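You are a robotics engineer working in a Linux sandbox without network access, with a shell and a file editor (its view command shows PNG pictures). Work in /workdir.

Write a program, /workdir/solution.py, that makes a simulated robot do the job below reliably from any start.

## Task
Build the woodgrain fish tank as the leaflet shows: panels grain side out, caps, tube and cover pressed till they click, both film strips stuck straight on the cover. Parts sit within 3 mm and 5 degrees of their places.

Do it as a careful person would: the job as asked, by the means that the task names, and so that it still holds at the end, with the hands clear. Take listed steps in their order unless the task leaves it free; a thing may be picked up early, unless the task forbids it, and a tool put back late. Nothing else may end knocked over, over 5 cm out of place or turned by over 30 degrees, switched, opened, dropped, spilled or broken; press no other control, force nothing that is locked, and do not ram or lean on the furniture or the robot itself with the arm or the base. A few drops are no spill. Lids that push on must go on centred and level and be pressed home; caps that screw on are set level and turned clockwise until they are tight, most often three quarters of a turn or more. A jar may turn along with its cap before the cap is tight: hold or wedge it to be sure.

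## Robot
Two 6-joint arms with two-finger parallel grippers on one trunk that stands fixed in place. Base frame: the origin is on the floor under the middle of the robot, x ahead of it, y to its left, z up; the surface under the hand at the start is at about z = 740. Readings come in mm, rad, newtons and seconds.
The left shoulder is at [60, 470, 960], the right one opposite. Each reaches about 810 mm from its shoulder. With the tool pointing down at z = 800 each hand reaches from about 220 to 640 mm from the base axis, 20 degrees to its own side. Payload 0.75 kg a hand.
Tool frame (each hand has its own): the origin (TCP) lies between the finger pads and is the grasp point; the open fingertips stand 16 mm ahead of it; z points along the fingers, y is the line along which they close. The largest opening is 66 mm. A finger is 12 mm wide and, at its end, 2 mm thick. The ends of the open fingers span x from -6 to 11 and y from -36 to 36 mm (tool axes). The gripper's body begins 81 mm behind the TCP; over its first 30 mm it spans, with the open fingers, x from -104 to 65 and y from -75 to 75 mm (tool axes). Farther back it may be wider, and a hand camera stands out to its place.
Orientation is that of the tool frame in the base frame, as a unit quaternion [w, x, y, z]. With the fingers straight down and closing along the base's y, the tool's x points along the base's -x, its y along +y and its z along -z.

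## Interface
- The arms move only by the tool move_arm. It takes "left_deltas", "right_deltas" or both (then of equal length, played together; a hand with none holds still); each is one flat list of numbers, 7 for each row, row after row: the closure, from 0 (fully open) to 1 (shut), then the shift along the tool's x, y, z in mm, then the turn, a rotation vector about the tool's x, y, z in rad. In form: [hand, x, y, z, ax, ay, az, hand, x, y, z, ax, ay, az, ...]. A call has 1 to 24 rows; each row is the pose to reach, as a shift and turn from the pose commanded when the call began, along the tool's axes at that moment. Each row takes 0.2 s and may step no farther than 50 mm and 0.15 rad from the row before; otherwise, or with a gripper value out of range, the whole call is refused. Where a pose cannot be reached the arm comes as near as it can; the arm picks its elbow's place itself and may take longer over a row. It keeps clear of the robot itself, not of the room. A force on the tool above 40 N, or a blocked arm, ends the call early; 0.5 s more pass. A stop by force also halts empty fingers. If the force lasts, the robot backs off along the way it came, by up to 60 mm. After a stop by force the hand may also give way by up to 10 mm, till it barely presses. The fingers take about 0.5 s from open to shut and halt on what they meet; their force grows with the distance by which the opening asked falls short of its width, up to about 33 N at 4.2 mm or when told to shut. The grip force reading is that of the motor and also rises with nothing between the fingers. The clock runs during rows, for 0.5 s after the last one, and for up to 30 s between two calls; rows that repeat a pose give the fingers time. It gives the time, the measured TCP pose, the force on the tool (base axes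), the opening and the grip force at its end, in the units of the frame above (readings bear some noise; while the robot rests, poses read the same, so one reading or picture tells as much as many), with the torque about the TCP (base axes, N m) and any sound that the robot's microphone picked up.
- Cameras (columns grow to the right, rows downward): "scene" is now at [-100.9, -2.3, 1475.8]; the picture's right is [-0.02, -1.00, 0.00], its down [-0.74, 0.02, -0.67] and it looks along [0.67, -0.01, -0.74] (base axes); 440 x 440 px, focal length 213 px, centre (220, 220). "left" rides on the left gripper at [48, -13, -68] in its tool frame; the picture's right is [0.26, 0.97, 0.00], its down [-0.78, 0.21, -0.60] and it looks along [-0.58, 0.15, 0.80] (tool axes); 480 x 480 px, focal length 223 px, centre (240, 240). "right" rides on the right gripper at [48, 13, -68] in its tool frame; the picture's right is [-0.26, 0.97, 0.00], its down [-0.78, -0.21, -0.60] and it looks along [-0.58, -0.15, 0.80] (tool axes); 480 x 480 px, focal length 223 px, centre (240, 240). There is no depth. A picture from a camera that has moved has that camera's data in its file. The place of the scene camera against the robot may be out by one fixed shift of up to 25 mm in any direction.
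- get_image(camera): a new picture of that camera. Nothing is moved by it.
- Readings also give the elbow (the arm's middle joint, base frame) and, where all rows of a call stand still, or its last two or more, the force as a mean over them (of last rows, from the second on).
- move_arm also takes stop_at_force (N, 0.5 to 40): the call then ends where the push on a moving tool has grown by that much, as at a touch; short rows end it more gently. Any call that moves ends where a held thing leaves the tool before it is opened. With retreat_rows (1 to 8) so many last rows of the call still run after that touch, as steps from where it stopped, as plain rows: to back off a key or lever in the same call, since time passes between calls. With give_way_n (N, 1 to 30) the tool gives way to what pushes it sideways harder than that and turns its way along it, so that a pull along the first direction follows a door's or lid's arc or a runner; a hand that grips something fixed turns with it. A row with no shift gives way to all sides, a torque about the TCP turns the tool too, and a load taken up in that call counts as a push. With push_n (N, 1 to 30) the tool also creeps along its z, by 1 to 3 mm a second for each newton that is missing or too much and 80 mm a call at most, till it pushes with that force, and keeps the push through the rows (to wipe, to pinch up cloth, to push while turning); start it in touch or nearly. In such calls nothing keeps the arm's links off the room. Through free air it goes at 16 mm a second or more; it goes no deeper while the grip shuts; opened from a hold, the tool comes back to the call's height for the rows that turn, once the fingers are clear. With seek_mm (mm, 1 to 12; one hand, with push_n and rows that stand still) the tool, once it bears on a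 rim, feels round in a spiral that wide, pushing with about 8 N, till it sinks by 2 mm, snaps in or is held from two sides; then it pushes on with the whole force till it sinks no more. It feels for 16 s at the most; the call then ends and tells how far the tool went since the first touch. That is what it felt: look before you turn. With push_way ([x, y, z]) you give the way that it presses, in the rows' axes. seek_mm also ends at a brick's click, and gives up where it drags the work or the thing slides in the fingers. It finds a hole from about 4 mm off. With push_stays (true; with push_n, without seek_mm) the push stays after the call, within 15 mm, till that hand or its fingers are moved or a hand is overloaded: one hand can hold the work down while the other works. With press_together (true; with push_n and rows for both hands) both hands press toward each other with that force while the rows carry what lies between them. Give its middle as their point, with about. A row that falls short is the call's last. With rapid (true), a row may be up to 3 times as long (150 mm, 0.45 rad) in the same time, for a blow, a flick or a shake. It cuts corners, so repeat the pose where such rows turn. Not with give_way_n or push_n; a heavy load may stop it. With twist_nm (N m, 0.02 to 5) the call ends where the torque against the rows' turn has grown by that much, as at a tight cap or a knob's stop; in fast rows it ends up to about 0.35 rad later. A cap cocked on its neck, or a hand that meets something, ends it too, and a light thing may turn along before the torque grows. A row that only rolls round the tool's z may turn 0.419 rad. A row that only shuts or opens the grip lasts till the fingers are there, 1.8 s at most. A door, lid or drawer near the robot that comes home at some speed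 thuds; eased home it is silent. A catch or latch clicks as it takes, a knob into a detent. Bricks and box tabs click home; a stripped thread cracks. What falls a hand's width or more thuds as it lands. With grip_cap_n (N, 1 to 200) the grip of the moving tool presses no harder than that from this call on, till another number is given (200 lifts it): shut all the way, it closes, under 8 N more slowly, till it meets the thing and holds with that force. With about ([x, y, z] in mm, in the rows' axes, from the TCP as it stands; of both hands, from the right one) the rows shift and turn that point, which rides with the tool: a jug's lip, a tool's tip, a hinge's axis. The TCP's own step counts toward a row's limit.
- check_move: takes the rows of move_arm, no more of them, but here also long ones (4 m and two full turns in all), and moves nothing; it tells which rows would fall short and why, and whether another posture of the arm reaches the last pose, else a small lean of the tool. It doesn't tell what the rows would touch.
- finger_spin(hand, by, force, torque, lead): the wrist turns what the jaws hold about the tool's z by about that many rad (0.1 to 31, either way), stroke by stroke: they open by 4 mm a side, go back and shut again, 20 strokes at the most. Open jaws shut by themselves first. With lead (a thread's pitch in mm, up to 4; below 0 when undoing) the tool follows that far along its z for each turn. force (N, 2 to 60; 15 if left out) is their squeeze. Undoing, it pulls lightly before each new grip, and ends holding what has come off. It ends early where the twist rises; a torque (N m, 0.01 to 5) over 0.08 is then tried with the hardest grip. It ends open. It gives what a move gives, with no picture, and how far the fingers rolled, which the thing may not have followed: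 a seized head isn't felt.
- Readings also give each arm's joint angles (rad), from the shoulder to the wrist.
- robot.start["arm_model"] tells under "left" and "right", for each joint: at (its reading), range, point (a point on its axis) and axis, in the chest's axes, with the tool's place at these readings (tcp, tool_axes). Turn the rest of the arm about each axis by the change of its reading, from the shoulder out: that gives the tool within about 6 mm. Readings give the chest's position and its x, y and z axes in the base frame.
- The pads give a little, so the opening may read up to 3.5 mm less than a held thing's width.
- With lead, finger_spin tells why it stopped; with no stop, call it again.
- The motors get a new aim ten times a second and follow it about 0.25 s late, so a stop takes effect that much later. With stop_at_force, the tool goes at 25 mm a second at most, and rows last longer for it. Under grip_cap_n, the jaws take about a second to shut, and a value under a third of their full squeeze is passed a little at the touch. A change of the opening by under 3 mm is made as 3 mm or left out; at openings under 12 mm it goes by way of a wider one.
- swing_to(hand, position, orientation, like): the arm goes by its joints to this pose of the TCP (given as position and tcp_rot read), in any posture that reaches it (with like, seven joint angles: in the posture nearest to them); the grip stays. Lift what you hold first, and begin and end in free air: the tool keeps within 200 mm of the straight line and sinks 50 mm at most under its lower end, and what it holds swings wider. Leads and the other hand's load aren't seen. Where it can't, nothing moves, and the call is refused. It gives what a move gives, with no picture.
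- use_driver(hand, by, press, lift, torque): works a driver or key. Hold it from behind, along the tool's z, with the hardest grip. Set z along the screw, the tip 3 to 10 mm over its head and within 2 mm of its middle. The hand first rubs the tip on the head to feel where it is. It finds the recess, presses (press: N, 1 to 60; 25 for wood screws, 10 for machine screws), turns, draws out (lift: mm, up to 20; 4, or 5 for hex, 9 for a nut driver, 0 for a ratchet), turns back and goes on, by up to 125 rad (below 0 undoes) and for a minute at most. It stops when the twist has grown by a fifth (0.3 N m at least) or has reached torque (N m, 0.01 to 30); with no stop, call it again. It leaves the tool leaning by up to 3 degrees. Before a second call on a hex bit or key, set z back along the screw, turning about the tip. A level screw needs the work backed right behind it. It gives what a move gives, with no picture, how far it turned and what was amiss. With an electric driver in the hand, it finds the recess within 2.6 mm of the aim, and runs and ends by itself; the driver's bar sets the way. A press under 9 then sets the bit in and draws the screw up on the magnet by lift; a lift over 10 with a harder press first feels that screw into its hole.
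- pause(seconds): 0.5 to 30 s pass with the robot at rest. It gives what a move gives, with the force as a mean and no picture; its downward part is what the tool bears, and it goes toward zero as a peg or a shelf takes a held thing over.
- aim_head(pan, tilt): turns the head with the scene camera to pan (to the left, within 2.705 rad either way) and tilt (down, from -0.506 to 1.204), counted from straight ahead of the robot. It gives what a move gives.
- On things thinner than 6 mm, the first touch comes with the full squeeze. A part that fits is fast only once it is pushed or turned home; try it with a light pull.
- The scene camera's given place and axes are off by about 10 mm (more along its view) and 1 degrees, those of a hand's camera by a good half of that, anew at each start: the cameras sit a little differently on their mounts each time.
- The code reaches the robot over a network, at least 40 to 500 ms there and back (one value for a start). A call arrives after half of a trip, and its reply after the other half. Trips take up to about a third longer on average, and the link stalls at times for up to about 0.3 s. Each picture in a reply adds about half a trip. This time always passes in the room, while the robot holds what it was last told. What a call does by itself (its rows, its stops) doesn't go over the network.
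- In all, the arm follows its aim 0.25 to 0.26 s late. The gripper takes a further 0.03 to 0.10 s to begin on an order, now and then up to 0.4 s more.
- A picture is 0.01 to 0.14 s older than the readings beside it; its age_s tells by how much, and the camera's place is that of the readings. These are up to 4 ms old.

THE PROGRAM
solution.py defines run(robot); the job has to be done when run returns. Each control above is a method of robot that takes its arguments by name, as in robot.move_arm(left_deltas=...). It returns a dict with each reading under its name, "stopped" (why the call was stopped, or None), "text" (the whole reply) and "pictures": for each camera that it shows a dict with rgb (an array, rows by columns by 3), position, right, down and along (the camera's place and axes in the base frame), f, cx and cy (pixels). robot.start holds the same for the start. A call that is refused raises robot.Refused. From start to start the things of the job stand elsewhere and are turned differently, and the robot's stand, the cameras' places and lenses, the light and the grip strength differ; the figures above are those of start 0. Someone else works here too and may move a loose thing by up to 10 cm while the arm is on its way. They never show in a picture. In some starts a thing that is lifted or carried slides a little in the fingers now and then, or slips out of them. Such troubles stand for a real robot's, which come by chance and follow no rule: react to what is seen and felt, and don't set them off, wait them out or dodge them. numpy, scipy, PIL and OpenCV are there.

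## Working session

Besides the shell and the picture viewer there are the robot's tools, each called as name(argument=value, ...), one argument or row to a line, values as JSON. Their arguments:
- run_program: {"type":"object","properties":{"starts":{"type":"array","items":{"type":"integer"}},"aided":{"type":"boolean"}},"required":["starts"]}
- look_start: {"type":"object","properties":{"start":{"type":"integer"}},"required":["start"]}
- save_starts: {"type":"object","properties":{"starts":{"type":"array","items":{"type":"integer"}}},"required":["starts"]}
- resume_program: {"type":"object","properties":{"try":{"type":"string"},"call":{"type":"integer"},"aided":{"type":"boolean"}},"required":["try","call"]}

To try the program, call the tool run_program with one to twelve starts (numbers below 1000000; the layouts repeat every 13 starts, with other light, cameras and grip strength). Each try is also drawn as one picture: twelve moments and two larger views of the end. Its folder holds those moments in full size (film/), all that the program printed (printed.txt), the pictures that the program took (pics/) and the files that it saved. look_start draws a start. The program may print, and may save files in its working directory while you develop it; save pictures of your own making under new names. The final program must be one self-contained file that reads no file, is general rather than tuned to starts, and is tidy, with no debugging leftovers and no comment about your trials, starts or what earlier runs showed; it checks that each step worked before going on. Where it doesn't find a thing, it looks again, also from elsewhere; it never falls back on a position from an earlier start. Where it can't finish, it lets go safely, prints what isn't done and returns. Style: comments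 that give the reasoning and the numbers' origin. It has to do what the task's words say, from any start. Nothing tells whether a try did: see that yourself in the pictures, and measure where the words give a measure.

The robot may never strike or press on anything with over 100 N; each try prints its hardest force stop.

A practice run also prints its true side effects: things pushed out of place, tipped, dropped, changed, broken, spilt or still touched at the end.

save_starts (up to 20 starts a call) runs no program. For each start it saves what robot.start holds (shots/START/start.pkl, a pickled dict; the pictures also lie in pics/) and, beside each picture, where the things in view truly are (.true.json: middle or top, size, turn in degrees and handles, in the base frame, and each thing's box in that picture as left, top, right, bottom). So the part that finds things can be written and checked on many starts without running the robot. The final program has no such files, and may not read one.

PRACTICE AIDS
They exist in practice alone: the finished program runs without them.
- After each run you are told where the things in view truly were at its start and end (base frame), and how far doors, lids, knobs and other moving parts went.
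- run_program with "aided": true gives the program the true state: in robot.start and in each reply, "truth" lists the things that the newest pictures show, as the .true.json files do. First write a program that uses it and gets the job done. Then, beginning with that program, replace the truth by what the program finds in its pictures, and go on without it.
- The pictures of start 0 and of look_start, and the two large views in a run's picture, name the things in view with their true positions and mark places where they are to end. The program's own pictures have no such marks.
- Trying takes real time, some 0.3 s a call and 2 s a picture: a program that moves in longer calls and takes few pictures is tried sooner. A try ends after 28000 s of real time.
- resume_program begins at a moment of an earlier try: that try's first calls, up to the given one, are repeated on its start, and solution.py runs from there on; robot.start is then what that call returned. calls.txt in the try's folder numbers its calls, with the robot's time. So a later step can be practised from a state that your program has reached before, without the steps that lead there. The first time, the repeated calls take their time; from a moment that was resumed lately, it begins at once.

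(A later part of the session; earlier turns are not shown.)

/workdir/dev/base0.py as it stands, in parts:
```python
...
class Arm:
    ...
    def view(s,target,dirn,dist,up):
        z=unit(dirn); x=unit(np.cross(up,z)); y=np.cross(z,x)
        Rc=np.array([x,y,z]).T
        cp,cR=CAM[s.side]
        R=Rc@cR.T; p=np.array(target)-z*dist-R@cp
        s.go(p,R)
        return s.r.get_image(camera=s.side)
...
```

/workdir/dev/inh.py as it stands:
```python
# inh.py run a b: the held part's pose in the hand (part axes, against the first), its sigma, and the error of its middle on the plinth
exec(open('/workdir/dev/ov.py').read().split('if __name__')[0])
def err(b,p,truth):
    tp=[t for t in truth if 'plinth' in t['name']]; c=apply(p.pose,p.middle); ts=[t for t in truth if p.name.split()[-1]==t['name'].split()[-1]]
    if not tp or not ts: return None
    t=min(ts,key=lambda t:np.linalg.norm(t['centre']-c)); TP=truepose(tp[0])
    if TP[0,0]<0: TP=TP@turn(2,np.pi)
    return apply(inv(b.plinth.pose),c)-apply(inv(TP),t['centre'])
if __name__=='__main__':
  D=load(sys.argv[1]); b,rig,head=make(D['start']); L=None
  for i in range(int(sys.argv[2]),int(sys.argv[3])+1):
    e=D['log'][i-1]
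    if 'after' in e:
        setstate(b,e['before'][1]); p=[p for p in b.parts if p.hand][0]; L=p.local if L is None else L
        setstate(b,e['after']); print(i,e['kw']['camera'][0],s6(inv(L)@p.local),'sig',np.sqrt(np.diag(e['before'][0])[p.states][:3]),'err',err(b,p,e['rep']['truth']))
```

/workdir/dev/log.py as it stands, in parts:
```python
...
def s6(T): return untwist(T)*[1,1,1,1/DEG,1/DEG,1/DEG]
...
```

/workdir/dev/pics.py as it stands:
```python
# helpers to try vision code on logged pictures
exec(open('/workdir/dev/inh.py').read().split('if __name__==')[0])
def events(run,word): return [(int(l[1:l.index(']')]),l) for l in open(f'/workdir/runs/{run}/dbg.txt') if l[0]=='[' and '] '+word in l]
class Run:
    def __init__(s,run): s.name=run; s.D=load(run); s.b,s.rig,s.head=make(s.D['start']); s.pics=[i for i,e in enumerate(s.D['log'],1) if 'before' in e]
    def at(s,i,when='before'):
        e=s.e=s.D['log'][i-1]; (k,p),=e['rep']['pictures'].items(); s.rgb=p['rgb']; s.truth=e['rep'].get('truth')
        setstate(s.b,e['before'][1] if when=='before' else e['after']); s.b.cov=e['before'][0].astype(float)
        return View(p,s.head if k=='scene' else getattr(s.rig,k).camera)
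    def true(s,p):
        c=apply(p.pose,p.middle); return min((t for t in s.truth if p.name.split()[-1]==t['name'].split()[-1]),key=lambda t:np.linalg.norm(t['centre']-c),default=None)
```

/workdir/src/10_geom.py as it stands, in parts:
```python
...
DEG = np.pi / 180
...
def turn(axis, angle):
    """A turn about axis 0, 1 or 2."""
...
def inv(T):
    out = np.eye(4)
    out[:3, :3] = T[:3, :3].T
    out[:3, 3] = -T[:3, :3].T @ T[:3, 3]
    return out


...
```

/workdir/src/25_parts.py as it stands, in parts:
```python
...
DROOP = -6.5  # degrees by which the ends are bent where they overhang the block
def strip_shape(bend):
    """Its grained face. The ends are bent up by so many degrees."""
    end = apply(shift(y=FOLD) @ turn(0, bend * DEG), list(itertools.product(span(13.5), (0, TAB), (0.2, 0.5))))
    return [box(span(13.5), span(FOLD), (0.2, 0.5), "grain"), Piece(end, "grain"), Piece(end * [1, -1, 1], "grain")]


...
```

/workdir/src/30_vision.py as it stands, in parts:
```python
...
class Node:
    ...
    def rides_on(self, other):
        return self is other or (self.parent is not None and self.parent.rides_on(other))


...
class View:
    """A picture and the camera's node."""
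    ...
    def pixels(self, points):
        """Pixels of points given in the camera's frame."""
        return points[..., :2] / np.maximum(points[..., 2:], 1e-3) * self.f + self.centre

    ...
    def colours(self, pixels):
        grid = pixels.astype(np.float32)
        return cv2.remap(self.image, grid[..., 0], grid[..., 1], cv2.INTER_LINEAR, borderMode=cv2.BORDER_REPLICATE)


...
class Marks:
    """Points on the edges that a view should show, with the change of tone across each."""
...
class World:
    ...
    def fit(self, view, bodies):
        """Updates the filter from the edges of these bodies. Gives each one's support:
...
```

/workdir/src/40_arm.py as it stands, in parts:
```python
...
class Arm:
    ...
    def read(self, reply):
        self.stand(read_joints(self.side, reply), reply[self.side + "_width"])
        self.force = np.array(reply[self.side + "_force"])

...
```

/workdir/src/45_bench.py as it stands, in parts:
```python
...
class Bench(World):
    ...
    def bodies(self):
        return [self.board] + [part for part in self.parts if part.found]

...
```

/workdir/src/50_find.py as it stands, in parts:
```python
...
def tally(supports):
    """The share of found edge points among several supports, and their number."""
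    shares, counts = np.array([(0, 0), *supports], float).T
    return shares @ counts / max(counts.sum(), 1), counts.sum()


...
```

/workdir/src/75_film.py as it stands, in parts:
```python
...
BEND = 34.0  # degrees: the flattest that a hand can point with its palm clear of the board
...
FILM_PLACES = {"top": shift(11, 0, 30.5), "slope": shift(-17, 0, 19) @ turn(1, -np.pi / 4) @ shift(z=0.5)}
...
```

View /workdir/v/a.png

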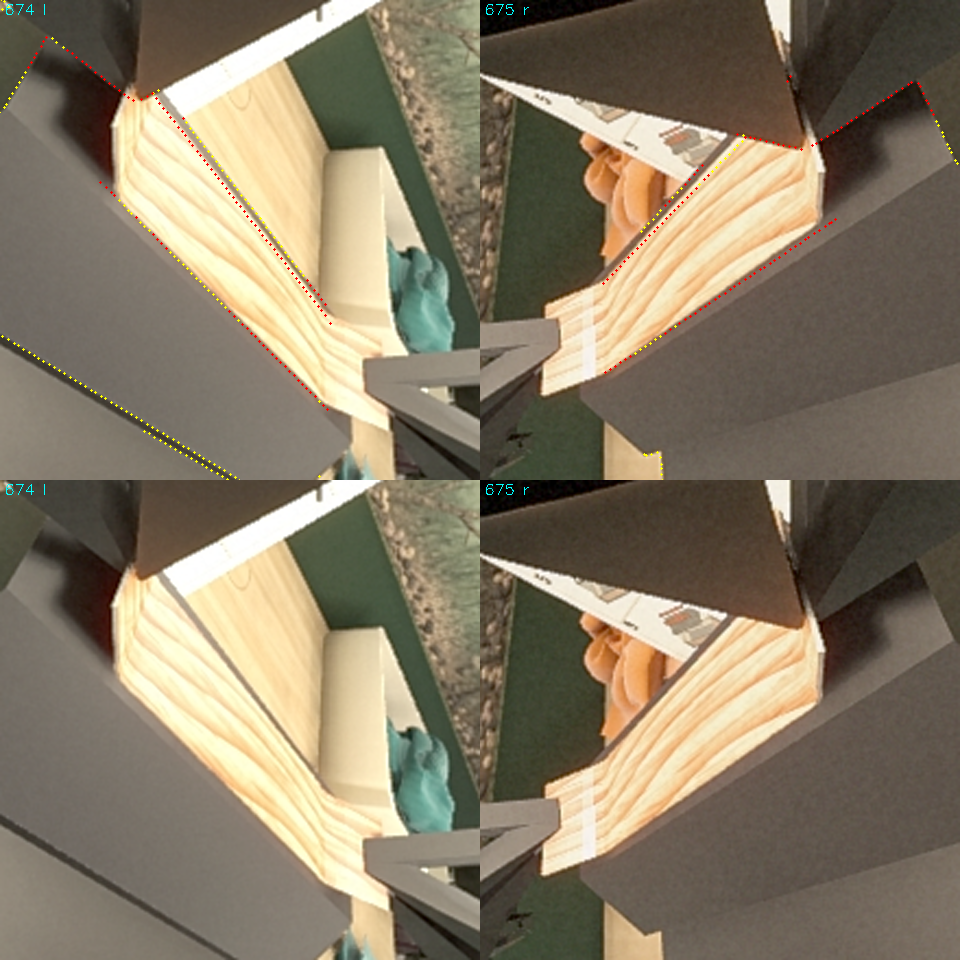

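```bash
cd /workdir && cat dev/replay.py && cat dev/near.py | head -60 && cat dev/fs.py && cat dev/log.py
```

```text
exec(open('/workdir/dev/lib.py').read())
class Stub: pass
def make(start):
    b=Bench(); r=Stub(); r.start=start; rig=Rig(r,b); head=Node(b,'scene',None,campose(start['pictures']['scene'])); head.doubt([15,15,20,1,1,1]); return b,rig,head
def truepose(t):
    n=t['name'].split()[-1]; z=t['centre'][2] if n in('tube','strip') else t['foot_top_z'][0]
    P=shift(*t['centre'][:2],z)@turn(2,(t['yaw']+90)*DEG)
    if n=='hood' and t['tilt']: P=shift(*t['centre'])@turn(2,(t['yaw']+90)*DEG)@shift(z=-15.5)
    return P
def alltruth(D):
    T={}
    for tr in [D['start']['truth']]+[l['rep'].get('truth') or [] for l in D['log']]:
        for t in tr: T[(t['name'],round(t['centre'][0]/8),round(t['centre'][1]/8)) if 'cap' in t['name'] else t['name']]=t
    return list(T.values())
def pictures(D,rig,head):
    for i,l in enumerate(D['log']):
        if 'left_position' in l['rep']: rig.take(l['rep'])
        if l['name']=='get_image':
            (k,p),=l['rep']['pictures'].items(); arm=None if k=='scene' else getattr(rig,k)
            yield i+1,arm,View(p,arm.camera if arm else head),p
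def s6(T): return untwist(T)*[1,1,1,1/DEG,1/DEG,1/DEG]
np.set_printoptions(precision=1, suppress=True, linewidth=200)
# near.py run calls..: the model's least gaps between each arm and other things
exec(open('/workdir/dev/pics.py').read())
def gaps(R,i):
    R.at(i,'after'); out=[]
    for e in R.D['log'][:i][::-1]:
        if 'left_width' in e['rep']: break
    for arm in R.rig.arms: arm.width=e['rep'][arm.side+'_width']
    for arm in R.rig.arms:
        P=arm.cloud(arm.tool.angles,arm.width)[0]; W=apply(arm.tool.pose,P); r=np.r_[np.zeros(len(P)-8),np.full(8,42)]
        for nd in R.b.solids():
            if nd.hand is not arm.tool:
                d=np.min([(apply(inv(nd.pose),W)@pc.normals.T+pc.offsets).max(1)-r for pc in nd.pieces],0)
                out.append((round(d.min()),arm.side[0],nd.name+'*'*bool(nd.hand),P[d.argmin()].round().astype(int).tolist()))
    return sorted(out)
if __name__=='__main__':
    R=Run(sys.argv[1])
    for i in map(int,sys.argv[2:]): print(i,*gaps(R,i)[:7])
# fs.py prefix...: final true offsets of the strips on the cover (across, along, up, yaw) and what the program saw
exec(open('/workdir/dev/replay.py').read())
import glob,re
for f in [f for a in sys.argv[1:] for f in sorted(glob.glob(f'/workdir/runs/{a}*'))]:
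    run=os.path.basename(f)
    if not os.path.exists(f+'/log.pkl'): continue
    D=load(run); T=[l['rep']['truth'] for l in D['log'] if l['name']=='get_image' and l['rep'].get('truth')]
    tr=next((t for t in T[::-1] if any('cover' in x['name'] for x in t) and any('strip' in x['name'] and x['centre'][2]>880 for x in t)),None)
    if not tr: continue
    c=next(x for x in tr if 'cover' in x['name']); R=turn(2,(c['yaw']+90)*DEG)[:3,:3]; out=[]
    for s in sorted([x for x in tr if 'strip' in x['name'] and x['centre'][2]>880],key=lambda x:-x['centre'][2]):
        d=R.T@np.subtract(s['centre'],c['centre'])+[0,0,15]; P=FILM_PLACES['top' if d[0]>-3 else 'slope'] if 'FILM_PLACES' in globals() else (shift(11,0,30.5) if d[0]>-3 else shift(-17,0,19)@turn(1,-np.pi/4)@shift(z=.5))
        out.append(f"{apply(inv(P),d)} {(s['yaw']-c['yaw']+45)%90-45:.0f}")
    L=open(f+'/dbg.txt').read().split('\n'); seen=[re.sub(r' +',' ',a.split('[')[2]).split()[:2] for a,b in zip(L,L[1:]+['']) if 'see_strip' in a]
    S=[l for l in L if 'see_strip' in l or '=====' in l]; seen=[a.split('[')[2].split()[:2] for a,b in zip(S,S[1:]) if 'see_strip' in a and '=====' in b and 'press_film' not in b]
    print(run,*out,'seen',*[','.join(s) for s in seen])
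# ---- development only ----
import pickle, time, traceback, sys
np.set_printoptions(precision=1, suppress=True, linewidth=200)
LOG=[]; OUT=open('dbg.txt','w')
MUTE=[]
def dbg(*a): MUTE or print(f'[{len(LOG)}]',*a,file=OUT,flush=True)
def s6(T): return untwist(T)*[1,1,1,1/DEG,1/DEG,1/DEG]
class Spy:
    def __init__(s,r): s.r=r; s.start=r.start; s.Refused=r.Refused; s.truth=r.start.get('truth'); s.t=0
    def __getattr__(s,n):
        def f(**kw):
            t=time.time(); rep=getattr(s.r,n)(**kw); s.t+=time.time()-t
            if rep.get('truth'): s.truth=rep['truth']
            LOG.append(dict(name=n,kw=kw,rep=dict(rep)))
            extra=[l for l in rep['text'].split('\n') if l and not l.startswith(('clock','left_','right_','chest','head pan','left joints','right joints','stops so far','stopped'))]
            if n!='get_image' and (extra or rep.get('stopped')): dbg('  >>',rep.get('stopped'),'|',' / '.join(extra)[:300])
            return rep
        return f
def note(**kw): LOG[-1].update(kw)
def snapshot(w): return [(w.nodes.index(n.parent) if n.parent else None,n.local.copy(),getattr(n,'joints',None),n.found) for n in w.nodes]
_fit=World.fit
def fit(w,view,bodies,*a,**k):
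    e=view.entry if view.hands is None else None
    if e is not None and 'before' not in e: e['before']=(w.cov.astype(np.float32),snapshot(w))
    s=_fit(w,view,bodies,*a,**k)
    if e is not None: e['after']=snapshot(w)
    return s
World.fit=fit
_vi=View.__init__
def vi(v,*a): _vi(v,*a); v.entry=LOG[-1] if LOG and LOG[-1]['name']=='get_image' else None
View.__init__=vi
_look=Scout.look
def look(s,camera,*a,**k):
    v=_look(s,camera,*a,**k); v.entry['after']=snapshot(s.bench); sh,n=tally(v.supports.values())
    dbg(f'  look {camera.name[0]} {sh:.2f}/{n:.0f}',*[f"{b.name}{'*' if b.hand else ''}{'' if b.found else '(LOST)'} {x[0]:.2f}/{x[1]:.0f}" for b,x in v.supports.items() if (x[1]>7 and x[0]<.7) or not b.found or (b.hand and b.name!='finger')])
    return v
Scout.look=look
def traced(cls,name,fmt=None):
    f=getattr(cls,name) if cls else globals()[name]
    def g(*a,**k):
        if not fmt: dbg(name,*[getattr(x,'name',None) or x.side for x in a if isinstance(x,(Node,Arm))]); return f(*a,**k)
        t=time.time(); r=f(*a,**k); dbg(name,fmt(r,*a),f'{time.time()-t:.0f}s' if time.time()-t>2 else ''); return r
    setattr(cls,name,g) if cls else globals().__setitem__(name,g)
traced(None,'find',lambda r,p,s:f'{p.name} {p.found} {s6(p.local).round()}')
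traced(None,'plan_route',lambda r,p,*a:p.name+' '+' + '.join(f'{l.arm.side} {l.cost:.1f} at {l.grasp.pose[:3,3].round()} dir {l.grasp.pose[:3,2]} to {l.goal[:3,3].round()}' for l in r or []))
for _n in ('search','pick','slide','hand_over','set_down','insert','press_home','put_aside','inspect'): traced(Builder,_n)
traced(None,'height',lambda r,p,s:f'{r:.1f} at {s6(inv(s.host.pose@s.pose)@p.pose)} +-{uncertainty(p,s.host,p.world.cov):.1f}')
traced(Builder,'push',lambda r,s,a,f,*m:f'{f} tip {apply(a.tool.pose,TIP)} force {a.force}')
traced(Finisher,'see_strip',lambda r,h,s,*a:f'{r} {min((s6(inv(p)@s.local) for p in FILM_PLACES.values()),key=np.linalg.norm)}')
traced(Ends,'__init__',lambda r,e,*a:list(e.ways.values()))
traced(Ends,'move',lambda r,e,f,s,*a:f'{s[-1]} {s6(inv(f[-1])@e.between())} {e.rig.left.force} {e.rig.right.force} {[(*map(int,t["centre"]),t["tilt"]) for t in e.rig.robot.truth or [] if "strip" in t["name"]]}')
traced(Finisher,'dab'); traced(Finisher,'take_back')
_ins=Builder.insert
def ins(s,a,seat): p=a.held; _ins(s,a,seat); dbg('SEATED',s6(inv(seat.host.pose@seat.pose)@p.pose))
Builder.insert=ins
_cm=Rig.command
def cm(s,tracks,**k): r=_cm(s,tracks,**k); note(aims={a.side:(a.aim,a.tool.joints) for a in tracks}); return r
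Rig.command=cm
traced(Builder,'clasp',lambda r,s,a,p,g:f'{r} width {a.width} off {s6(p.local@g.pose)}')
_bs=Builder.best_station
def bs(s,e):
    MUTE.append(1)
    try: return _bs(s,e)
    finally: MUTE.pop()
Builder.best_station=bs
traced(Builder,'best_station',lambda r,s,e:f'{s6(inv(s.bench.board.pose)@s.bench.plinth.pose)[[0,1,5]]} -> {None if r is None else s6(inv(s.bench.board.pose)@r)[[0,1,5]]}')
traced(Builder,'shift_plinth',lambda r,s,e:f'{s6(inv(s.bench.board.pose)@s.bench.plinth.pose)[[0,1,5]]}')
_tr=Trouble.__init__
def tr(s,*a): _tr(s,*a); dbg('TROUBLE',*a)
Trouble.__init__=tr
def checkpoint(h,**more):
    w=h.bench; ix=lambda n: None if n is None else w.nodes.index(n)
    pickle.dump(dict(start=h.first,cov=w.cov,snap=snapshot(w),seated=[p.seated for p in w.parts],more=more,
        arms=[(a.aim,a.opening,ix(a.held),a.grasp and tuple(a.grasp),a.friction.state,a.friction.cov) for a in h.rig.arms]),open(f'ck{len(LOG)}.pkl','wb')); dbg('checkpoint')
def builder(robot,cls=None):
    """a new one, or after resume_program the one of the checkpoint named in dev/resume.txt"""
    cls=cls or Builder
    if robot.start['clock']==0: h=cls(robot); h.first=dict(robot.start); h.more={}; return h
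    import glob
    now=robot.start
    Cs={f:pickle.load(open('/workdir/runs/'+f,'rb')) for f in open('/workdir/dev/resume.txt').read().split()[::-1]}
    f=min(Cs,key=lambda f:max(np.abs(q-read_joints(s,now)).max() for s,q in zip(SIDE,[x[2] for x in Cs[f]['snap'] if x[2] is not None]))); C=Cs[f]
    robot.start=C['start']; h=cls(robot); h.first=C['start']; w=h.bench; w.cov=C['cov']; h.more=C['more']
    LOG.extend(dict(name='old',rep={}) for _ in range(int(f.split('ck')[-1][:-4])))
    for n,(par,loc,q,found) in zip(w.nodes,C['snap']):
        n.parent=None if par is None else w.nodes[par]; n.local=loc; n.found=found
        if q is not None: n.joints=q; n.weights=n.basis(q)
    for p,s in zip(w.parts,C['seated']): p.seated=s
    for a,(a.aim,a.opening,held,g,a.friction.state,a.friction.cov) in zip(h.rig.arms,C['arms']): a.held=None if held is None else w.nodes[held]; a.grasp=g and Grasp(*g)
    h.rig.take(now); return h
def spied(f):
    def run(robot):
        r=Spy(robot); t=time.time()
        try: f(r)
        except Exception: print(traceback.format_exc()[-120:]); dbg(traceback.format_exc())
        finally:
            pickle.dump(dict(start=dict(r.start),log=LOG),open('log.pkl','wb'))
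            print('calls',len(LOG),'pics',sum(l['name']=='get_image' for l in LOG),'real',round(time.time()-t),'in calls',round(r.t))
    return run
```

```bash
cd /workdir && cat src/45_bench.py && cat src/60_skills.py
```

```text
# ----------------------------------------------------------------------------
# The kit: how each part can lie and be gripped, and where it belongs.
# ----------------------------------------------------------------------------

# The tool's pose on the part, the width gripped, the opening to come with, and a penalty. Where there is
# little to hold on to, the hand sinks by some mm more before it shuts, till the fingertips are on the board.
Grasp = collections.namedtuple("Grasp", "pose width opening penalty sink", defaults=[0])

TILTS = np.arange(-60, 61, 7.5) * DEG
# The corners of a fingertip, and the middle of the pad behind it.
TIP_CORNERS, TIP = np.array([[-0.4, 0, 13.5], [9.9, 0, 13.5]]), np.array([4.6, 0, 8])
PALMS = skin(palm_shape("left") + palm_shape("right"), 8)


def pinches(point, closing, width, play, penalty=0.0, down=-EZ, sink=0):
    """Grasps at every tilt about the closing line and with the hand either way round.
    The pads lie over the point, and the fingertips reach just as far down as it."""
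    grasps = []
    for sign, tilt in itertools.product((1, -1), TILTS):
        pose = np.eye(4)
        pose[:3, :3] = np.column_stack([np.cross(sign * closing, down), sign * closing, down])
        pose = pose @ turn(1, tilt)
        reach = ((TIP_CORNERS - TIP) @ pose[:3, :3].T @ down).max()
        pose[:3, 3] = point - reach * down - pose[:3, :3] @ TIP
        grasps.append(Grasp(pose, width, min(width + 2 * play, OPEN), penalty + 0.6 * tilt ** 2, sink))
    return grasps


def turned(rest, first, last, step=5):
    return [turn(2, yaw * DEG) @ rest for yaw in range(first, last, step)]


ANY_WAY, EITHER_END = turned(np.eye(4), 0, 360), turned(np.eye(4), -90, 90)


class Part(Node):
    """A loose thing. `rests` are the poses in which it can lie on a flat top; lifted by `rise`,
    it is clear of its holder or seat, and an empty hand is clear of it. `presses` are the ways
    to bear on its top. One that doesn't stand would fall over or roll if it were set down."""

    def __init__(self, world, name, pieces, rests, grasps=(), presses=(), rise=45.0, stands=True):
        super().__init__(world, name, world.board, pieces=pieces)
        self.rests, self.presses, self.rise, self.stands = rests, presses, rise, stands
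        # A hand that leans far over would touch the part with its palm or its camera.
        body = Room([(piece, np.eye(4)) for piece in pieces])
        self.grasps = [grasp for grasp in grasps if body.admits(grasp.pose, PALMS, 5)]
        corners = np.vstack([piece.points for piece in pieces])
        self.middle, self.radius = (corners.min(0) + corners.max(0)) / 2, np.linalg.norm(np.ptp(corners, axis=0)) / 2
        self.small, self.skin = self.radius < 50, skin(pieces, max(self.radius / 25, 3))
        self.found = self.sought = self.inspected = False
        self.balked = 0  # how often it wouldn't go home since it was last gripped

    @property
    def group(self):
        """The part and all that is built on it."""
        return [part for part in self.world.parts if part.rides_on(self)]

    def mark(self, found):
        for part in self.group:
            part.found, part.sought = found, False

    def tire_of(self, used):
        """Makes a grasp and its likes dearer, so that a second try doesn't fail as the first did."""
        self.grasps, self.presses = (
            [g._replace(penalty=g.penalty + (np.abs((g.pose - used.pose) * [60, 60, 60, 1]).max() < 10)) for g in grasps]
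            for grasps in (self.grasps, self.presses))

    def unsettle(self, mm):
        """It may have slid by about so much: between the pads, or on what it stands on."""
        if self.hand:
            self.doubt(mm * np.array([1, 0.1, 1, 0.2, 2, 0.2]), inv(self.local) @ shift(*TIP))
        else:
            self.doubt(mm * np.array([1, 1, 0.1, 0.05, 0.05, 0.5]), inv(self.pose) @ shift(*self.pose[:3, 3]))


def make_panel(world, length):
    # By its faces anywhere along the top; one that lies flat, across its edges.
    places = np.arange(-90, 91, 15.0)
    places = places[np.abs(places) < length / 2 - 10]
    grasps = [g for y in places for g in pinches([0, y, 21], EX, 4, 6, (y / 60) ** 2)]
    grasps += [g for y in places for s in (-1, 1) for g in pinches([-s, y, 20], EZ, 40, 5, 3, s * EX, sink=4.5)]
    rests = [rest for s in (-1, 1) for rest in turned(shift(z=2) @ turn(1, s * np.pi / 2) @ shift(z=-20), -90, 90)]
    name = "long panel" if length > 150 else "short panel"
    return Part(world, name, panel_shape(length), rests, grasps, rise=62, stands=False)


def make_cap(world):
    ways = [turn(2, a)[:3, 0] for a in np.arange(0, 180, 15) * DEG]
    grasps = [g for closing in ways for g in pinches([0, 0, 3.5], closing, 15, 5)]
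    # Where room is short, it is taken higher up and with less play.
    grasps += [g for closing in ways for g in pinches([0, 0, 6.5], closing, 15, 3, 1.5)]
    # One that lies on its side, with its x down, is taken by its sides, so near its top that the
    # fingertips don't stick out under it once it is upright; or else from end to end.
    for down, closing in (turn(2, roll * DEG)[:3, :2].T for roll in (0, -20, 20)):
        grasps += pinches((5.5 - 8 * abs(down[1])) * down + 10.5 * EZ, closing, 15, 3, 0.5 + abs(down[1]), down)
    grasps += pinches([5, 0, 9.6], EZ, 19, 5, 2, EX)
    rests = [np.eye(4), *turned(shift(-9, 0, 7.6) @ turn(1, np.pi / 2), 0, 360, 45)]
    # Fingertips 6 mm apart straddle the dome's top; wider apart, they would cock the cap. Their ends have to be level.
    presses = [Grasp(shift(z=12) @ pose @ shift(*-6.6 * EZ - TIP_CORNERS.mean(0)), 0, 6, (lean / 20) ** 2)
               for lean in range(-24, 25, 8) for pose in turned(turn(0, np.pi + lean * DEG), 0, 360, 20)]
    return Part(world, "cap", cap_shape(), rests, grasps, presses)


def make_tube(world):
    # Its seat is at the end of the arms' reach, so the hand may also lean round it toward the robot.
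    grasps = [g for lean in (0, 15) for closing, _, up in [turn(1, -lean * DEG)[:3, :3].T] for y in range(-30, 31, 15)
              for g in pinches(y * EY - (5.5 - lean / 15) * up, closing, 15, 6, (y / 30) ** 2 + lean / 40, -up)]
    return Part(world, "tube", tube_shape(), turned(shift(z=8), -90, 90), grasps, pinches([0, 0, 6.5], EX, 0, 4.5), stands=False)


SIGHTS = 14  # the filter keeps track of where so many past pictures were taken from


class Bench(World):
    """The green board and all that stands on or round it."""

    def __init__(self):
        super().__init__()
        self.board = Node(self, "board", pieces=board_shape())
        self.viewpoints = itertools.cycle([Node(self, "viewpoint") for _ in range(SIGHTS)])
        self.complete_sights = []  # those of the first search that found all parts
        self.platform = Fixture(self, "platform", pieces=platform_shape())
        self.table = Fixture(self, "table", self.board, pieces=table_shape())
        self.rack = Fixture(self, "rack", self.board, shift(-68, 280), rack_shape())
        self.block = Fixture(self, "block", self.board, shift(-107.5, 0), block_shape())
        self.rest = Fixture(self, "rest", self.board, shift(-110, -300), rest_shape())

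        self.plinth = Part(self, "plinth", plinth_shape(), EITHER_END, [
            g for x, y in POSTS for closing in (EX, EY)
            for g in pinches([x, y, 26] - 3 * np.sign([x, y, 0]) * closing, closing, 18, 8)])
        self.panels = [make_panel(self, length) for length in (121, 121, 201, 201)]
        self.caps = [make_cap(self) for _ in POSTS]
        self.tank = Part(self, "tank", tank_shape(), EITHER_END,
                         [g for x in span(58.5) for g in pinches([x, 0, 94], EX, 3, 9)], rise=75)
        self.hood = Part(self, "hood", hood_shape(), ANY_WAY,
                         pinches([HANDLE, 0, 12], EX, 12, 7) + pinches([HANDLE, 0, 12], EY, 44, 8, 1.0))
        self.tube = make_tube(self)
        self.cover = Part(self, "cover", cover_shape(), ANY_WAY,
                          [g for y in range(-45, 46, 15) for g in pinches([0, y, 1.5], EX, 56, 5, (y / 30) ** 2, sink=3)],
                          [g for pose in turned(np.eye(4), 0, 180, 45) for g in pinches([4, 0, 30], pose[:3, 0], 0, 4.5)])
        self.strips = [Part(self, "film strip", strip_shape(DROOP), turned(shift(z=24.5), -90, 90)) for _ in range(2)]
        self.leaflet = Part(self, "leaflet", leaflet_shape(), turned(np.eye(4), -40, 41))
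        # Of things of one colour the larger comes first, as the smaller would fit into its outline.
        self.parts = [self.leaflet, self.plinth, self.hood, self.cover, self.tank,
                      *self.panels[::-1], *self.strips, self.tube, *self.caps]

        # What lies in a holder is first expected there; the panels lean 5 degrees in their slots.
        homes = [(panel, self.rack, shift(x, 0, 8) @ turn(1, -5 * DEG), [1, 2, 0.3, 0.1, 2, 0.3])
                 for panel, x in zip(self.panels, RACK_SLOTS)]
        homes += [(strip, self.block, shift(x, 0, 24.5), [1, 1, 0.5, 0.1, 0.1, 0.5])
                  for strip, x in zip(self.strips, span(27.5))]
        homes += [(self.tube, self.rest, shift(z=19), [1, 0.7, 0.5, 0.1, 0, 0.3])]
        for part, holder, local, sigmas in homes:
            part.put(holder, local, sigmas)
            part.found = True

    def bodies(self):
        return [self.board] + [part for part in self.parts if part.found]

    def floor(self, x, y):
        """The height of the broad top or post, if any, on which a small thing would come to lie."""
        height, plinth_tops = ground(x, y), [(self.plinth, which) for which in (0, 1, 7, 13, 19)]
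        for body, which in ((self.rack, 0), (self.block, 0), *plinth_tops, (self.hood, 1)):
            if body.found:
                slab, frame = body.pieces[which], inv(self.board.pose) @ body.pose
                low, high = slab.points.min(0), slab.points.max(0)
                places = apply(inv(frame), np.stack([x, y, height], -1))
                over = ((places > low) & (places < high))[..., :2].all(-1)
                height = np.where(over, height + high[2] - places[..., 2], height)
        return height


def ground(x, y):
    """The height of the board, or of the table beside it."""
    return np.where((np.abs(x) < BOARD[0]) & (np.abs(y) < BOARD[1]), 0.0, TABLE)


# ----------------------------------------------------------------------------
# Looking and getting about
# ----------------------------------------------------------------------------

# Postures of the left hand from which its camera overlooks its half of the table, high above
# all things: x, y, z, then heading, tilt and roll in degrees. The right hand mirrors them.
# They differ in every joint, so the same pictures calibrate the arm.
LOOKOUTS = ((480, 250, 990, -100, -10, 10), (420, 120, 980, -60, 10, 20), (300, 120, 970, -20, 0, -30),
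            (300, 330, 1000, -10, 0, 0), (540, 190, 1000, -10, 10, -10), (500, 380, 1000, 0, 0, -25))


class Scout:
    """Keeps the bench's model true to what the cameras show."""

    def __init__(self, robot):
        self.robot, self.bench = robot, Bench()
        self.rig = Rig(robot, self.bench)
        scene = robot.start["pictures"]["scene"]
        pose = shift(*scene["position"])
        pose[:3, :3] = Rotation.from_matrix(np.transpose([scene["right"], scene["down"], scene["along"]])).as_matrix()
        self.head = Node(self.bench, "scene", None, pose)
        self.head.doubt([15, 15, 20, 1, 1, 1])
        self.lenses = {arm: View(robot.start["pictures"][arm.side], arm.camera) for arm in self.rig.arms}

    def picture(self, camera):
        return View(self.robot.get_image(camera=camera.name)["pictures"][camera.name], camera)

    def room(self, arm):
        return Room(standing(self.bench) + carried(self.bench, self.rig.other(arm)))

    def travel(self, arm, angles):
        require(np.isfinite(arm.strain(angles)), "out of reach")
        if np.abs(angles - arm.tool.angles).max() < 0.03:
            return
        path = clear_path(arm, angles, self.room(arm), 22) or clear_path(arm, angles, self.room(arm), 10)
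        require(path, "no clear way")
        require(self.rig.follow({arm: path}, 150 if arm.held else 210), "stopped on the way")
        if arm.held:
            arm.held.unsettle(1)

    def travel_to_look(self, arm, angles, opening=OPEN):
        """Where there is room, the hand then opens wide, as its fingers would hide half of the picture."""
        if self.room(arm).admits_arm(arm, angles, OPEN, 3):
            opening = OPEN
        self.rig.grip({arm: min(arm.opening, opening)})
        self.travel(arm, angles)
        self.rig.grip({arm: opening})

    def stand_aside(self, arm):
        """Takes an arm out of the other's way."""
        self.travel(arm, np.r_[0.1, PARK[1:3], arm.tool.angles[3:] if arm.held else PARK[3:]])
        if arm.adrift:
            self.rig.swing(arm, arm.aim)

    def make_way_for(self, arm):
        other = self.rig.other(arm)
        try:
            self.stand_aside(other)
        except Trouble:
            self.stand_aside(arm)
            self.stand_aside(other)

    def look(self, camera):
        """Updates the filter from a new picture. A part that isn't where it was expected is
        sought nearby, and failing that counts as lost."""
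        bench, view = self.bench, self.picture(camera)
        bodies = [finger for arm in self.rig.arms for finger in arm.fingers] + bench.bodies()
        saved = bench.save()
        supports = bench.fit(view, bodies)
        seen = {part: tally(supports[body] for body in part.group) for part in bench.parts if part.found and not part.seated}
        strays = [part for part, (share, count) in seen.items() if share < 0.5 and count * (1 - share) > 7 + part.radius / 6]
        if strays:
            bench.restore(saved)
            supports = bench.fit(view, [body for body in bodies if not any(map(body.rides_on, strays))])
        for part in strays:
            share, count = seen[part]
            # Poor light may explain half of the edges missing; whether a hand still has it, the fingers tell.
            part.mark(self.seek_nearby(part, view, count) or share > 0.33 or bool(part.hand))
        view.supports = bench.support(view, bodies) if strays else supports
        return view

    def seek_nearby(self, part, view, expected):
        """Tells whether the view shows the part a little way off, and if so puts it there."""
        bench, saved = self.bench, self.bench.save()
        fingers = [finger for arm in self.rig.arms if arm.held is part for finger in arm.fingers]
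        for mm in (4,) if part.hand else (2, 12):
            part.unsettle(mm)
            if part.hand:
                part.hand.loosen(1)
            elif not part.stands:
                part.doubt([0, 0, 0, 0, 5, 0])  # a panel may have flopped over in its slot
            supports = bench.fit(view, part.group + fingers)
            share, count = tally(supports[body] for body in part.group)
            if share > 0.7 and count > expected / 2:
                part.unsettle(mm / 2)  # one picture may mislead
                return True
            bench.restore(saved)
        return False

    def inspect(self, part, arm):
        """Finds a part anew in close views from three sides; one view can't tell how a cap lies."""
        focus, ways, sights = apply(part.pose, part.middle), [], []

        def way(angles):
            return unit(apply(arm.pose_at(angles), arm.camera.local[:3, 3]) - focus)

        open_view = Room(standing(self.bench, part))
        options = [q for q in itertools.islice(viewpoints(arm, self.room(arm), focus, 170 + part.radius), 30)
                   if open_view.admits(shift(*focus), np.outer(np.arange(15, 130, 5), way(q)), 4)]
        require(options, "no place to look from")
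        for _ in range(3):
            angles = min(options, key=lambda q: max((way(q) @ other for other in ways), default=-way(q)[2]))
            ways.append(way(angles))
            self.travel_to_look(arm, angles)
            part.mark(False)
            sights.append(Sight(self.bench, self.look(arm.camera)))
        find(part, sights)
        part.inspected = True

    def lookout(self, arm, index):
        x, y, z, heading, tilt, roll = LOOKOUTS[index] * np.array([1, SIDE[arm.side]] * 3)
        return inverse(arm.side, shift(x, y, z) @ turn(2, heading * DEG) @ turn(1, np.pi - tilt * DEG) @ turn(2, roll * DEG))

    def get_bearings(self):
        """Finds the board, and each hand camera's place against it, from scratch."""
        bench = self.bench
        for arm in self.rig.arms:
            self.rig.swing(arm, PARK)
        view = self.picture(self.head)
        find_board(bench, view)
        require(bench.fit(view, bench.bodies())[bench.board][0] > 0.5, "the board isn't in sight")
        sights = [Sight(bench, view)]
        for part in (bench.leaflet, bench.plinth):
            find(part, sights)
        for arm in self.rig.arms:
            for index in range(len(LOOKOUTS)):
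                self.travel(arm, self.lookout(arm, index))
                view, saved = self.picture(arm.camera), bench.save()
                bench.fit(view, arm.fingers)
                shares = [share for share, count in bench.fit(view, bench.bodies()).values() if count > 15]
                if len(shares) > 2 and np.mean(shares) > 0.78:
                    break
                bench.restore(saved)
            else:
                raise Trouble(f"the {arm.side} camera's pictures don't match the scene")
            sights.append(Sight(bench, view))
        self.search(sights, 4)
        return True

    def search(self, sights=(), at_least=1):
        """Looks from one lookout after another till all parts are found."""
        bench, arms = self.bench, [arm for arm in self.rig.arms if not arm.held]
        order = range(1 if sights else 0, len(LOOKOUTS))
        if not sights:
            for arm in self.rig.arms:
                self.stand_aside(arm)
            sights = [Sight(bench, self.look(self.head))]
        for batch in (order[:at_least + 1], order[at_least + 1:]):
            for arm in arms if batch else ():
                for index in batch:
                    self.travel_to_look(arm, self.lookout(arm, index))
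                    sights.append(Sight(bench, self.look(arm.camera)))
                self.stand_aside(arm)
            for sight in sights:
                sight.predict(bench)
            for part in bench.parts:
                if not part.found and not part.seated:
                    find(part, sights)
            if all(part.found for part in bench.parts):
                bench.complete_sights = bench.complete_sights or sights
                break
        else:
            bench.complete_sights = []  # what was taken for clutter in them may have been the part on the move
        for part in bench.parts:
            part.sought = True

    def take_stock(self, *needed):
        """Searches for what is needed and lost. Anything else that is lost may lie in the way, and is searched for once."""
        if any(not part.found and (part in needed or not part.sought) for part in self.bench.parts):
            self.search()
```

```bash
cd /workdir && cat dev/pics.py && cat dev/lib.py | head -60 && for r in runs/03[78]* runs/04*; do echo -n "$(basename $r): "; grep -h "see_strip" $r/dbg.txt 2>/dev/null | awk '{printf "%.2f ", $3}'; echo; done
```

```text
# helpers to try vision code on logged pictures
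exec(open('/workdir/dev/inh.py').read().split('if __name__==')[0])
def events(run,word): return [(int(l[1:l.index(']')]),l) for l in open(f'/workdir/runs/{run}/dbg.txt') if l[0]=='[' and '] '+word in l]
class Run:
    def __init__(s,run): s.name=run; s.D=load(run); s.b,s.rig,s.head=make(s.D['start']); s.pics=[i for i,e in enumerate(s.D['log'],1) if 'before' in e]
    def at(s,i,when='before'):
        e=s.e=s.D['log'][i-1]; (k,p),=e['rep']['pictures'].items(); s.rgb=p['rgb']; s.truth=e['rep'].get('truth')
        setstate(s.b,e['before'][1] if when=='before' else e['after']); s.b.cov=e['before'][0].astype(float)
        return View(p,s.head if k=='scene' else getattr(s.rig,k).camera)
    def true(s,p):
        c=apply(p.pose,p.middle); return min((t for t in s.truth if p.name.split()[-1]==t['name'].split()[-1]),key=lambda t:np.linalg.norm(t['centre']-c),default=None)
import os; os.environ['OPENBLAS_NUM_THREADS']='1'
import pickle,glob,sys,time,os
for _f in sorted(glob.glob('/workdir/src/*.py')): exec(open(_f).read())
np.set_printoptions(precision=2, suppress=True, linewidth=170)
def campose(p):
    T=np.eye(4); T[:3,:3]=Rotation.from_matrix(np.array([p['right'],p['down'],p['along']]).T).as_matrix(); T[:3,3]=p['position']; return T
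NOM={'left':twist([47.5,-12.6,-68,*(np.array([-31.2,-24.0,72.37])*DEG)]),'right':twist([47.6,12.6,-68,*(np.array([-25.66,-33.38,100.8])*DEG)])}
def load(r): return pickle.load(open((glob.glob(f'/workdir/runs/{r}/log.pkl') or glob.glob(f'/workdir/runs/{r}*/log.pkl'))[0],'rb'))
def show6(T): return untwist(T)*[1,1,1,1/DEG,1/DEG,1/DEG]
def overlay(world,view,rgb,bodies,scale=2,crop=None,gamma=.7,flip=True,spacing=None,text=''):
    m=world.marks(view,bodies,spacing or max(6./scale,1))
    im=(255*(rgb[...,::-1]/255.)**gamma).astype(np.uint8)
    n=len(im); px=m.pixels.copy()
    if flip: im=im[::-1,::-1]; px=n-1-px
    x0=y0=0
    if crop:
        x0,y0,w=crop; x0=int(np.clip(x0-w//2,0,n-w)); y0=int(np.clip(y0-w//2,0,n-w)); im=im[y0:y0+w,x0:x0+w]
    im=cv2.resize(np.ascontiguousarray(im),None,fx=scale,fy=scale,interpolation=cv2.INTER_CUBIC)
    if len(px):
        pl,q=m.matches(2); ok=((abs(pl)<1.2)&(q>.3)).any(1)
        for p,o in zip((px-[x0,y0]+.5)*scale-.5,ok):
            cv2.circle(im,(int(round(p[0])),int(round(p[1]))),1 if scale>1.2 else 0,(0,255,255) if o else (0,0,255),-1)
    cv2.putText(im,text,(4,14),0,.5,(255,255,0),1)
    return im
def sheet(ims,cols,name='a'):
    h=max(i.shape[0] for i in ims); w=max(i.shape[1] for i in ims)
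    ims=[np.pad(i,((0,h-i.shape[0]),(0,w-i.shape[1]),(0,0))) for i in ims]
    while len(ims)%cols: ims.append(np.zeros_like(ims[0]))
    cv2.imwrite(f'/workdir/v/{name}.png',np.vstack([np.hstack(ims[i:i+cols]) for i in range(0,len(ims),cols)]))
from scipy.spatial import cKDTree
def measure(world,view,bodies,within=1.5,spacing=3.):
    m=world.marks(view,bodies,spacing)
    if not len(m.owner): return m,np.zeros(0),np.zeros(0,bool)
    pl,q=m.matches(int(within)+1); sc=q*np.exp(-.5*(pl/within)**2)*(abs(pl)<within); k=sc.argmax(1); i=np.arange(len(k))
    return m,pl[i,k],(q[i,k]>.3)&(sc[i,k]>0)
def shape_slopes(world,view,bodies,m,variants,delta):
    """pixel shift of each mark per mm of each parameter; variants[k] = {body: pieces}"""
    K=np.zeros((len(m.owner),len(variants)))
    C=inv(view.camera.pose)
    for k,var in enumerate(variants):
        for i,b in enumerate(bodies):
            if b not in var: continue
            sel=np.flatnonzero(m.owner==i)
            if not len(sel): continue
            E=apply(C@b.pose,np.concatenate([p.ends for p in var[b]])); E0=apply(C@b.pose,np.concatenate([p.ends for p in b.pieces]))
            def near(E,X,dirs=None):
                d=E[:,1]-E[:,0]; t=np.clip(((X[:,None]-E[:,0])*d).sum(2)/(d*d).sum(1),0,1); Q=E[:,0]+t[...,None]*d
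                D=np.linalg.norm(Q-X[:,None],axis=2)
                if dirs is not None: D=D+5*(1-abs(dirs@unit(d).T))
                j=D.argmin(1); return Q[np.arange(len(X)),j],unit(d[j])
            _,dirs=near(E0,m.points[sel]); Q,_=near(E,m.points[sel],dirs)
            K[sel,k]=((view.pixels(Q)-m.pixels[sel])*m.across[sel]).sum(1)/delta
    return K
def wire(rgb,f,items,center,half,size=480,gamma=.55,flip=True,text='',lines=True,others=()):
    """zoomed crop with the visible edges of (pieces, pose in the camera)"""
    v=View(dict(rgb=rgb,f=f,cx=len(rgb)/2,cy=len(rgb)/2),None); c=v.pixels(np.array(center,float))
    im=cv2.getRectSubPix(np.ascontiguousarray(rgb[...,::-1]),(2*half,2*half),(float(c[0]),float(c[1]))); k=size/2/half
    im=(255*(cv2.resize(im,(size,size),interpolation=cv2.INTER_CUBIC)/255.)**gamma).astype(np.uint8)
    placed=[(p,T) for ps,T in [*items,*others] for p in ps]
    for ps,T in items if lines else ():
037_start105: 0.84 0.78 0.81 0.77 0.86 0.83 
037_start106: 0.39 0.47 0.40 0.46 0.39 0.43 0.38 0.53 0.64 0.63 0.74 0.80 
037_start107: 0.90 0.87 1.00 0.78 0.82 1.00 
037_start108: 0.47 0.67 0.95 0.79 0.76 0.91 
037_start109: 0.81 0.80 1.00 0.96 0.92 1.00 
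037_start110: 0.70 0.74 0.86 0.79 0.88 0.98 
037_start111: 0.87 0.79 0.71 0.77 0.88 0.90 
037_start112: 
037_start113: 0.70 0.73 0.90 0.85 0.79 0.94 
037_start115: 0.77 0.67 0.88 0.71 0.63 1.00 
037_start116: 0.68 0.77 0.86 0.87 0.79 0.99 
037_start117: 0.64 0.73 1.00 0.83 0.75 0.97 
038_start118: 0.84 0.72 0.89 0.57 0.63 0.56 0.94 0.98 
038_start119: 
038_start120: 0.76 0.71 0.79 0.82 0.75 0.74 
038_start121: 
038_start122: 
038_start123: 
038_start124: 
038_start125: 
040_start119: 
040_start122: 
040_start123: 
040_start124: 
040_start138: 
040_start139: 0.81 0.76 0.89 0.75 0.74 0.89 
040_start140: 
040_start141: 
040_start142: 
040_start143: 
041_start144: 
041_start145: 
041_start146: 
041_start147: 
041_start148: 
041_start149: 
042_start150: 
042_start151: 0.84 0.83 0.93 0.92 0.52 0.93 
042_start152: 0.43 0.33 0.30 0.20 0.33 0.31 0.28 0.28 
042_start153: 
042_start154: 0.61 0.69 0.87 0.77 0.84 0.99 
042_start155: 
```

```bash
cd /workdir && cat > dev/glare.py <<'EOF'
# glare.py runs..: replays the see_strip looks with and without the allowance for glare
exec(open('/workdir/dev/pics.py').read())
_m=Marks.matches
def variant(k,lo=235,chan=0):
    def matches(self,reach):
        near=self.view.colours(self.pixels[:,None]+np.arange(-3,4)[:,None]*self.across[:,None])
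        level=near.max((1,2)) if chan==0 else np.sort(near,2)[...,1].max(1)
        glare=np.clip((level-lo)/15,0,1)
        old=self.change; self.change=old*(1-k*glare[:,None]*[0,1,1])
        try: return _m(self,reach)
        finally: self.change=old
    return matches
V={'old':_m,'k.7':variant(.7),'k1':variant(1),'mid':variant(.8,190,1)}
if __name__=='__main__':
  for run in sys.argv[1:]:
    R=Run(run); b=R.b
    for i,l in events(run,'see_strip'):
        out=[]
        for name,f in V.items():
            Marks.matches=f; sup=[]
            v=R.at(i-1); strip=[s for s in b.strips if s.parent is b.cover]; strip=max(strip,key=lambda s:np.trace(b.cov[s.states,s.states]))
            flat=np.allclose(np.sqrt(np.diag(b.cov[strip.states,strip.states]))[1],2)
            for s in b.strips: s.pieces=strip_shape(DROOP if s.parent is not b.cover else BEND if s is strip and not flat else 0)
            for p in b.parts: p.seated=p is not b.plinth and p.rides_on(b.plinth)
            for j in (i-1,i):
                (k,p),=R.D['log'][j-1]['rep']['pictures'].items(); v=View(p,getattr(R.rig,k).camera)
                sup.append(b.fit(v,[f for a in R.rig.arms for f in a.fingers]+b.bodies())[strip])
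            P=min(FILM_PLACES.values(),key=lambda P:np.linalg.norm(s6(inv(P)@strip.local))); m=s6(inv(P)@strip.local)
            out.append(f'{name} {tally(sup)[0]:.2f} x{m[0]:5.1f} yaw{m[5]:5.1f}')
        T=R.D['log'][i-1]['rep']['truth']; c=[t for t in T if 'cover' in t['name']]; t=R.true(strip) if R.truth else None
        tx=''
        if c and t: c=c[0]; d=turn(2,(c['yaw']+90)*DEG)[:3,:3].T@np.subtract(t['centre'],c['centre']); tx=f"true x {d[0]:.1f} yaw {(t['yaw']-c['yaw']+45)%90-45:.0f}"
        print(run,i,' | '.join(out),tx,flush=True)
EOF
timeout 550 python dev/glare.py 042_start152 037_start106 037_start108 042_start151
```

```text
042_start152 655 old 0.46 x -3.5 yaw  0.8 | k.7 0.58 x -2.4 yaw -0.9 | k1 0.65 x -1.7 yaw -0.4 | mid 0.61 x -2.3 yaw -0.7 true x 10.0 yaw -1
042_start152 661 old 0.30 x  2.1 yaw  1.9 | k.7 0.67 x  1.2 yaw  0.3 | k1 0.76 x  1.5 yaw  0.2 | mid 0.78 x  1.2 yaw  0.3 true x 13.0 yaw 0
042_start152 669 old 0.32 x  1.1 yaw -0.7 | k.7 0.53 x -2.6 yaw  0.4 | k1 0.64 x -2.7 yaw  0.5 | mid 0.54 x -2.4 yaw  0.6 true x 10.0 yaw 0
042_start152 675 old 0.19 x -0.2 yaw  1.1 | k.7 0.58 x -0.1 yaw  0.2 | k1 0.71 x -0.5 yaw  0.3 | mid 0.77 x -0.6 yaw  0.3 true x 10.0 yaw 1
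042_start152 683 old 0.35 x  1.6 yaw -0.7 | k.7 0.31 x -0.7 yaw -0.8 | k1 0.48 x -2.5 yaw  0.6 | mid 0.41 x -3.7 yaw -0.5 true x 12.0 yaw 0
042_start152 689 old 0.35 x -1.5 yaw -0.4 | k.7 0.82 x -0.7 yaw  0.2 | k1 0.84 x -0.6 yaw  0.2 | mid 0.82 x -0.7 yaw  0.2 true x 9.0 yaw 1
042_start152 697 old 0.27 x  1.9 yaw -2.0 | k.7 0.37 x -3.8 yaw  0.4 | k1 0.35 x -6.0 yaw -0.0 | mid 0.28 x -3.4 yaw -0.4 true x 11.0 yaw 0
042_start152 703 old 0.28 x -0.3 yaw -0.3 | k.7 0.55 x  0.1 yaw  0.1 | k1 0.69 x  0.5 yaw  0.2 | mid 0.77 x  0.4 yaw  0.2 true x 11.0 yaw 0
037_start106 437 old 0.39 x  2.8 yaw -1.3 | k.7 0.59 x -1.3 yaw -0.4 | k1 0.59 x -1.3 yaw -0.4 | mid 0.61 x -1.1 yaw -0.3 true x 11.0 yaw -1
037_start106 443 old 0.47 x -0.2 yaw -0.1 | k.7 0.68 x  0.1 yaw  0.0 | k1 0.79 x  0.2 yaw  0.1 | mid 0.69 x  0.1 yaw  0.0 true x 12.0 yaw 0
037_start106 451 old 0.37 x  2.8 yaw -1.3 | k.7 0.70 x -1.0 yaw -0.2 | k1 0.67 x -0.7 yaw  0.0 | mid 0.63 x -1.0 yaw -0.2 true x 13.0 yaw 0
037_start106 457 old 0.46 x  0.9 yaw -0.4 | k.7 0.61 x  1.2 yaw -0.2 | k1 0.60 x  1.4 yaw -0.2 | mid 0.53 x  1.2 yaw -0.2 true x 12.0 yaw 0
037_start106 465 old 0.37 x  3.2 yaw -1.3 | k.7 0.69 x  1.1 yaw -0.1 | k1 0.66 x -0.4 yaw -0.1 | mid 0.58 x  0.9 yaw -0.1 true x 11.0 yaw -1
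037_start106 471 old 0.46 x  0.6 yaw -0.7 | k.7 0.66 x  0.9 yaw -0.5 | k1 0.80 x  1.2 yaw -0.5 | mid 0.68 x  1.0 yaw -0.5 true x 12.0 yaw -1
037_start106 479 old 0.37 x  3.6 yaw -1.6 | k.7 0.62 x -0.4 yaw -0.5 | k1 0.68 x  0.0 yaw -0.2 | mid 0.66 x -0.2 yaw -0.3 true x 12.0 yaw -1
037_start106 485 old 0.51 x -0.4 yaw -0.4 | k.7 0.69 x  0.0 yaw -0.2 | k1 0.76 x  0.2 yaw -0.2 | mid 0.71 x  0.0 yaw -0.2 true x 12.0 yaw -1
037_start106 517 old 0.64 x  0.1 yaw  0.5 | k.7 0.90 x  0.5 yaw  0.3 | k1 0.92 x  0.6 yaw  0.3 | mid 0.74 x  0.2 yaw  0.5 true x 12.0 yaw 0
037_start106 553 old 0.61 x  0.1 yaw  0.6 | k.7 0.78 x  0.2 yaw -0.1 | k1 0.70 x  0.4 yaw -0.3 | mid 0.63 x  0.5 yaw -0.5 true x -31.0 yaw 1
037_start106 559 old 0.73 x -0.9 yaw -0.3 | k.7 0.85 x -0.4 yaw -0.2 | k1 0.86 x -0.2 yaw -0.2 | mid 0.73 x -0.7 yaw -0.3 true x -23.0 yaw 0
037_start106 591 old 0.76 x -0.4 yaw  0.1 | k.7 0.87 x -0.5 yaw  0.2 | k1 0.91 x -0.6 yaw  0.2 | mid 0.77 x -0.5 yaw  0.0 true x -17.0 yaw 0
037_start108 444 old 0.44 x -2.0 yaw -0.3 | k.7 0.66 x -1.6 yaw  0.4 | k1 0.69 x -1.5 yaw  0.4 | mid 0.56 x -1.7 yaw -0.0 true x 11.0 yaw 0
037_start108 450 old 0.65 x -1.2 yaw -0.3 | k.7 0.80 x -0.8 yaw -0.1 | k1 0.80 x -0.6 yaw -0.1 | mid 0.73 x -0.9 yaw -0.1 true x 11.0 yaw 0
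037_start108 482 old 0.95 x -0.7 yaw  0.4 | k.7 1.00 x -0.2 yaw  0.0 | k1 1.00 x -0.2 yaw  0.0 | mid 0.95 x -0.7 yaw  0.4 true x 10.0 yaw 0
037_start108 518 old 0.79 x  0.1 yaw -1.3 | k.7 0.77 x  0.1 yaw -1.3 | k1 0.84 x  0.1 yaw -1.3 | mid 0.77 x  0.2 yaw -1.4 true x -29.0 yaw 1
037_start108 524 old 0.74 x  1.2 yaw -0.1 | k.7 0.78 x  1.3 yaw  0.0 | k1 0.80 x  1.4 yaw  0.1 | mid 0.73 x  1.2 yaw -0.1 true x -21.0 yaw 0
037_start108 556 old 0.91 x  0.6 yaw  0.1 | k.7 0.92 x  0.6 yaw  0.3 | k1 0.94 x  0.5 yaw  0.2 | mid 0.91 x  0.6 yaw  0.1 true x -17.0 yaw 0
042_start151 673 old 0.83 x -1.4 yaw -0.1 | k.7 0.85 x -1.4 yaw -0.1 | k1 0.86 x -1.4 yaw -0.1 | mid 0.84 x -1.4 yaw -0.1 true x 10.0 yaw 0
042_start151 679 old 0.83 x -0.2 yaw  0.5 | k.7 0.82 x -0.2 yaw  0.5 | k1 0.80 x -0.2 yaw  0.5 | mid 0.81 x -0.2 yaw  0.5 true x 11.0 yaw 0
042_start151 711 old 0.93 x  1.0 yaw -0.5 | k.7 0.94 x  1.0 yaw -0.5 | k1 0.92 x  1.0 yaw -0.5 | mid 0.93 x  1.0 yaw -0.5 true x 11.0 yaw 0
042_start151 751 old 0.94 x  2.0 yaw -0.4 | k.7 0.92 x  2.0 yaw -0.4 | k1 0.93 x  2.0 yaw -0.3 | mid 0.93 x  2.0 yaw -0.3 true x -29.0 yaw 0
042_start151 757 old 0.54 x -0.5 yaw -0.0 | k.7 0.55 x -0.5 yaw  0.1 | k1 0.53 x -0.5 yaw  0.1 | mid 0.56 x -0.5 yaw  0.2 true x -24.0 yaw 0
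042_start151 788 old 0.92 x -0.4 yaw  0.3 | k.7 0.94 x -0.4 yaw  0.3 | k1 0.92 x -0.4 yaw  0.3 | mid 0.95 x -0.4 yaw  0.3 true x -18.0 yaw 0
```

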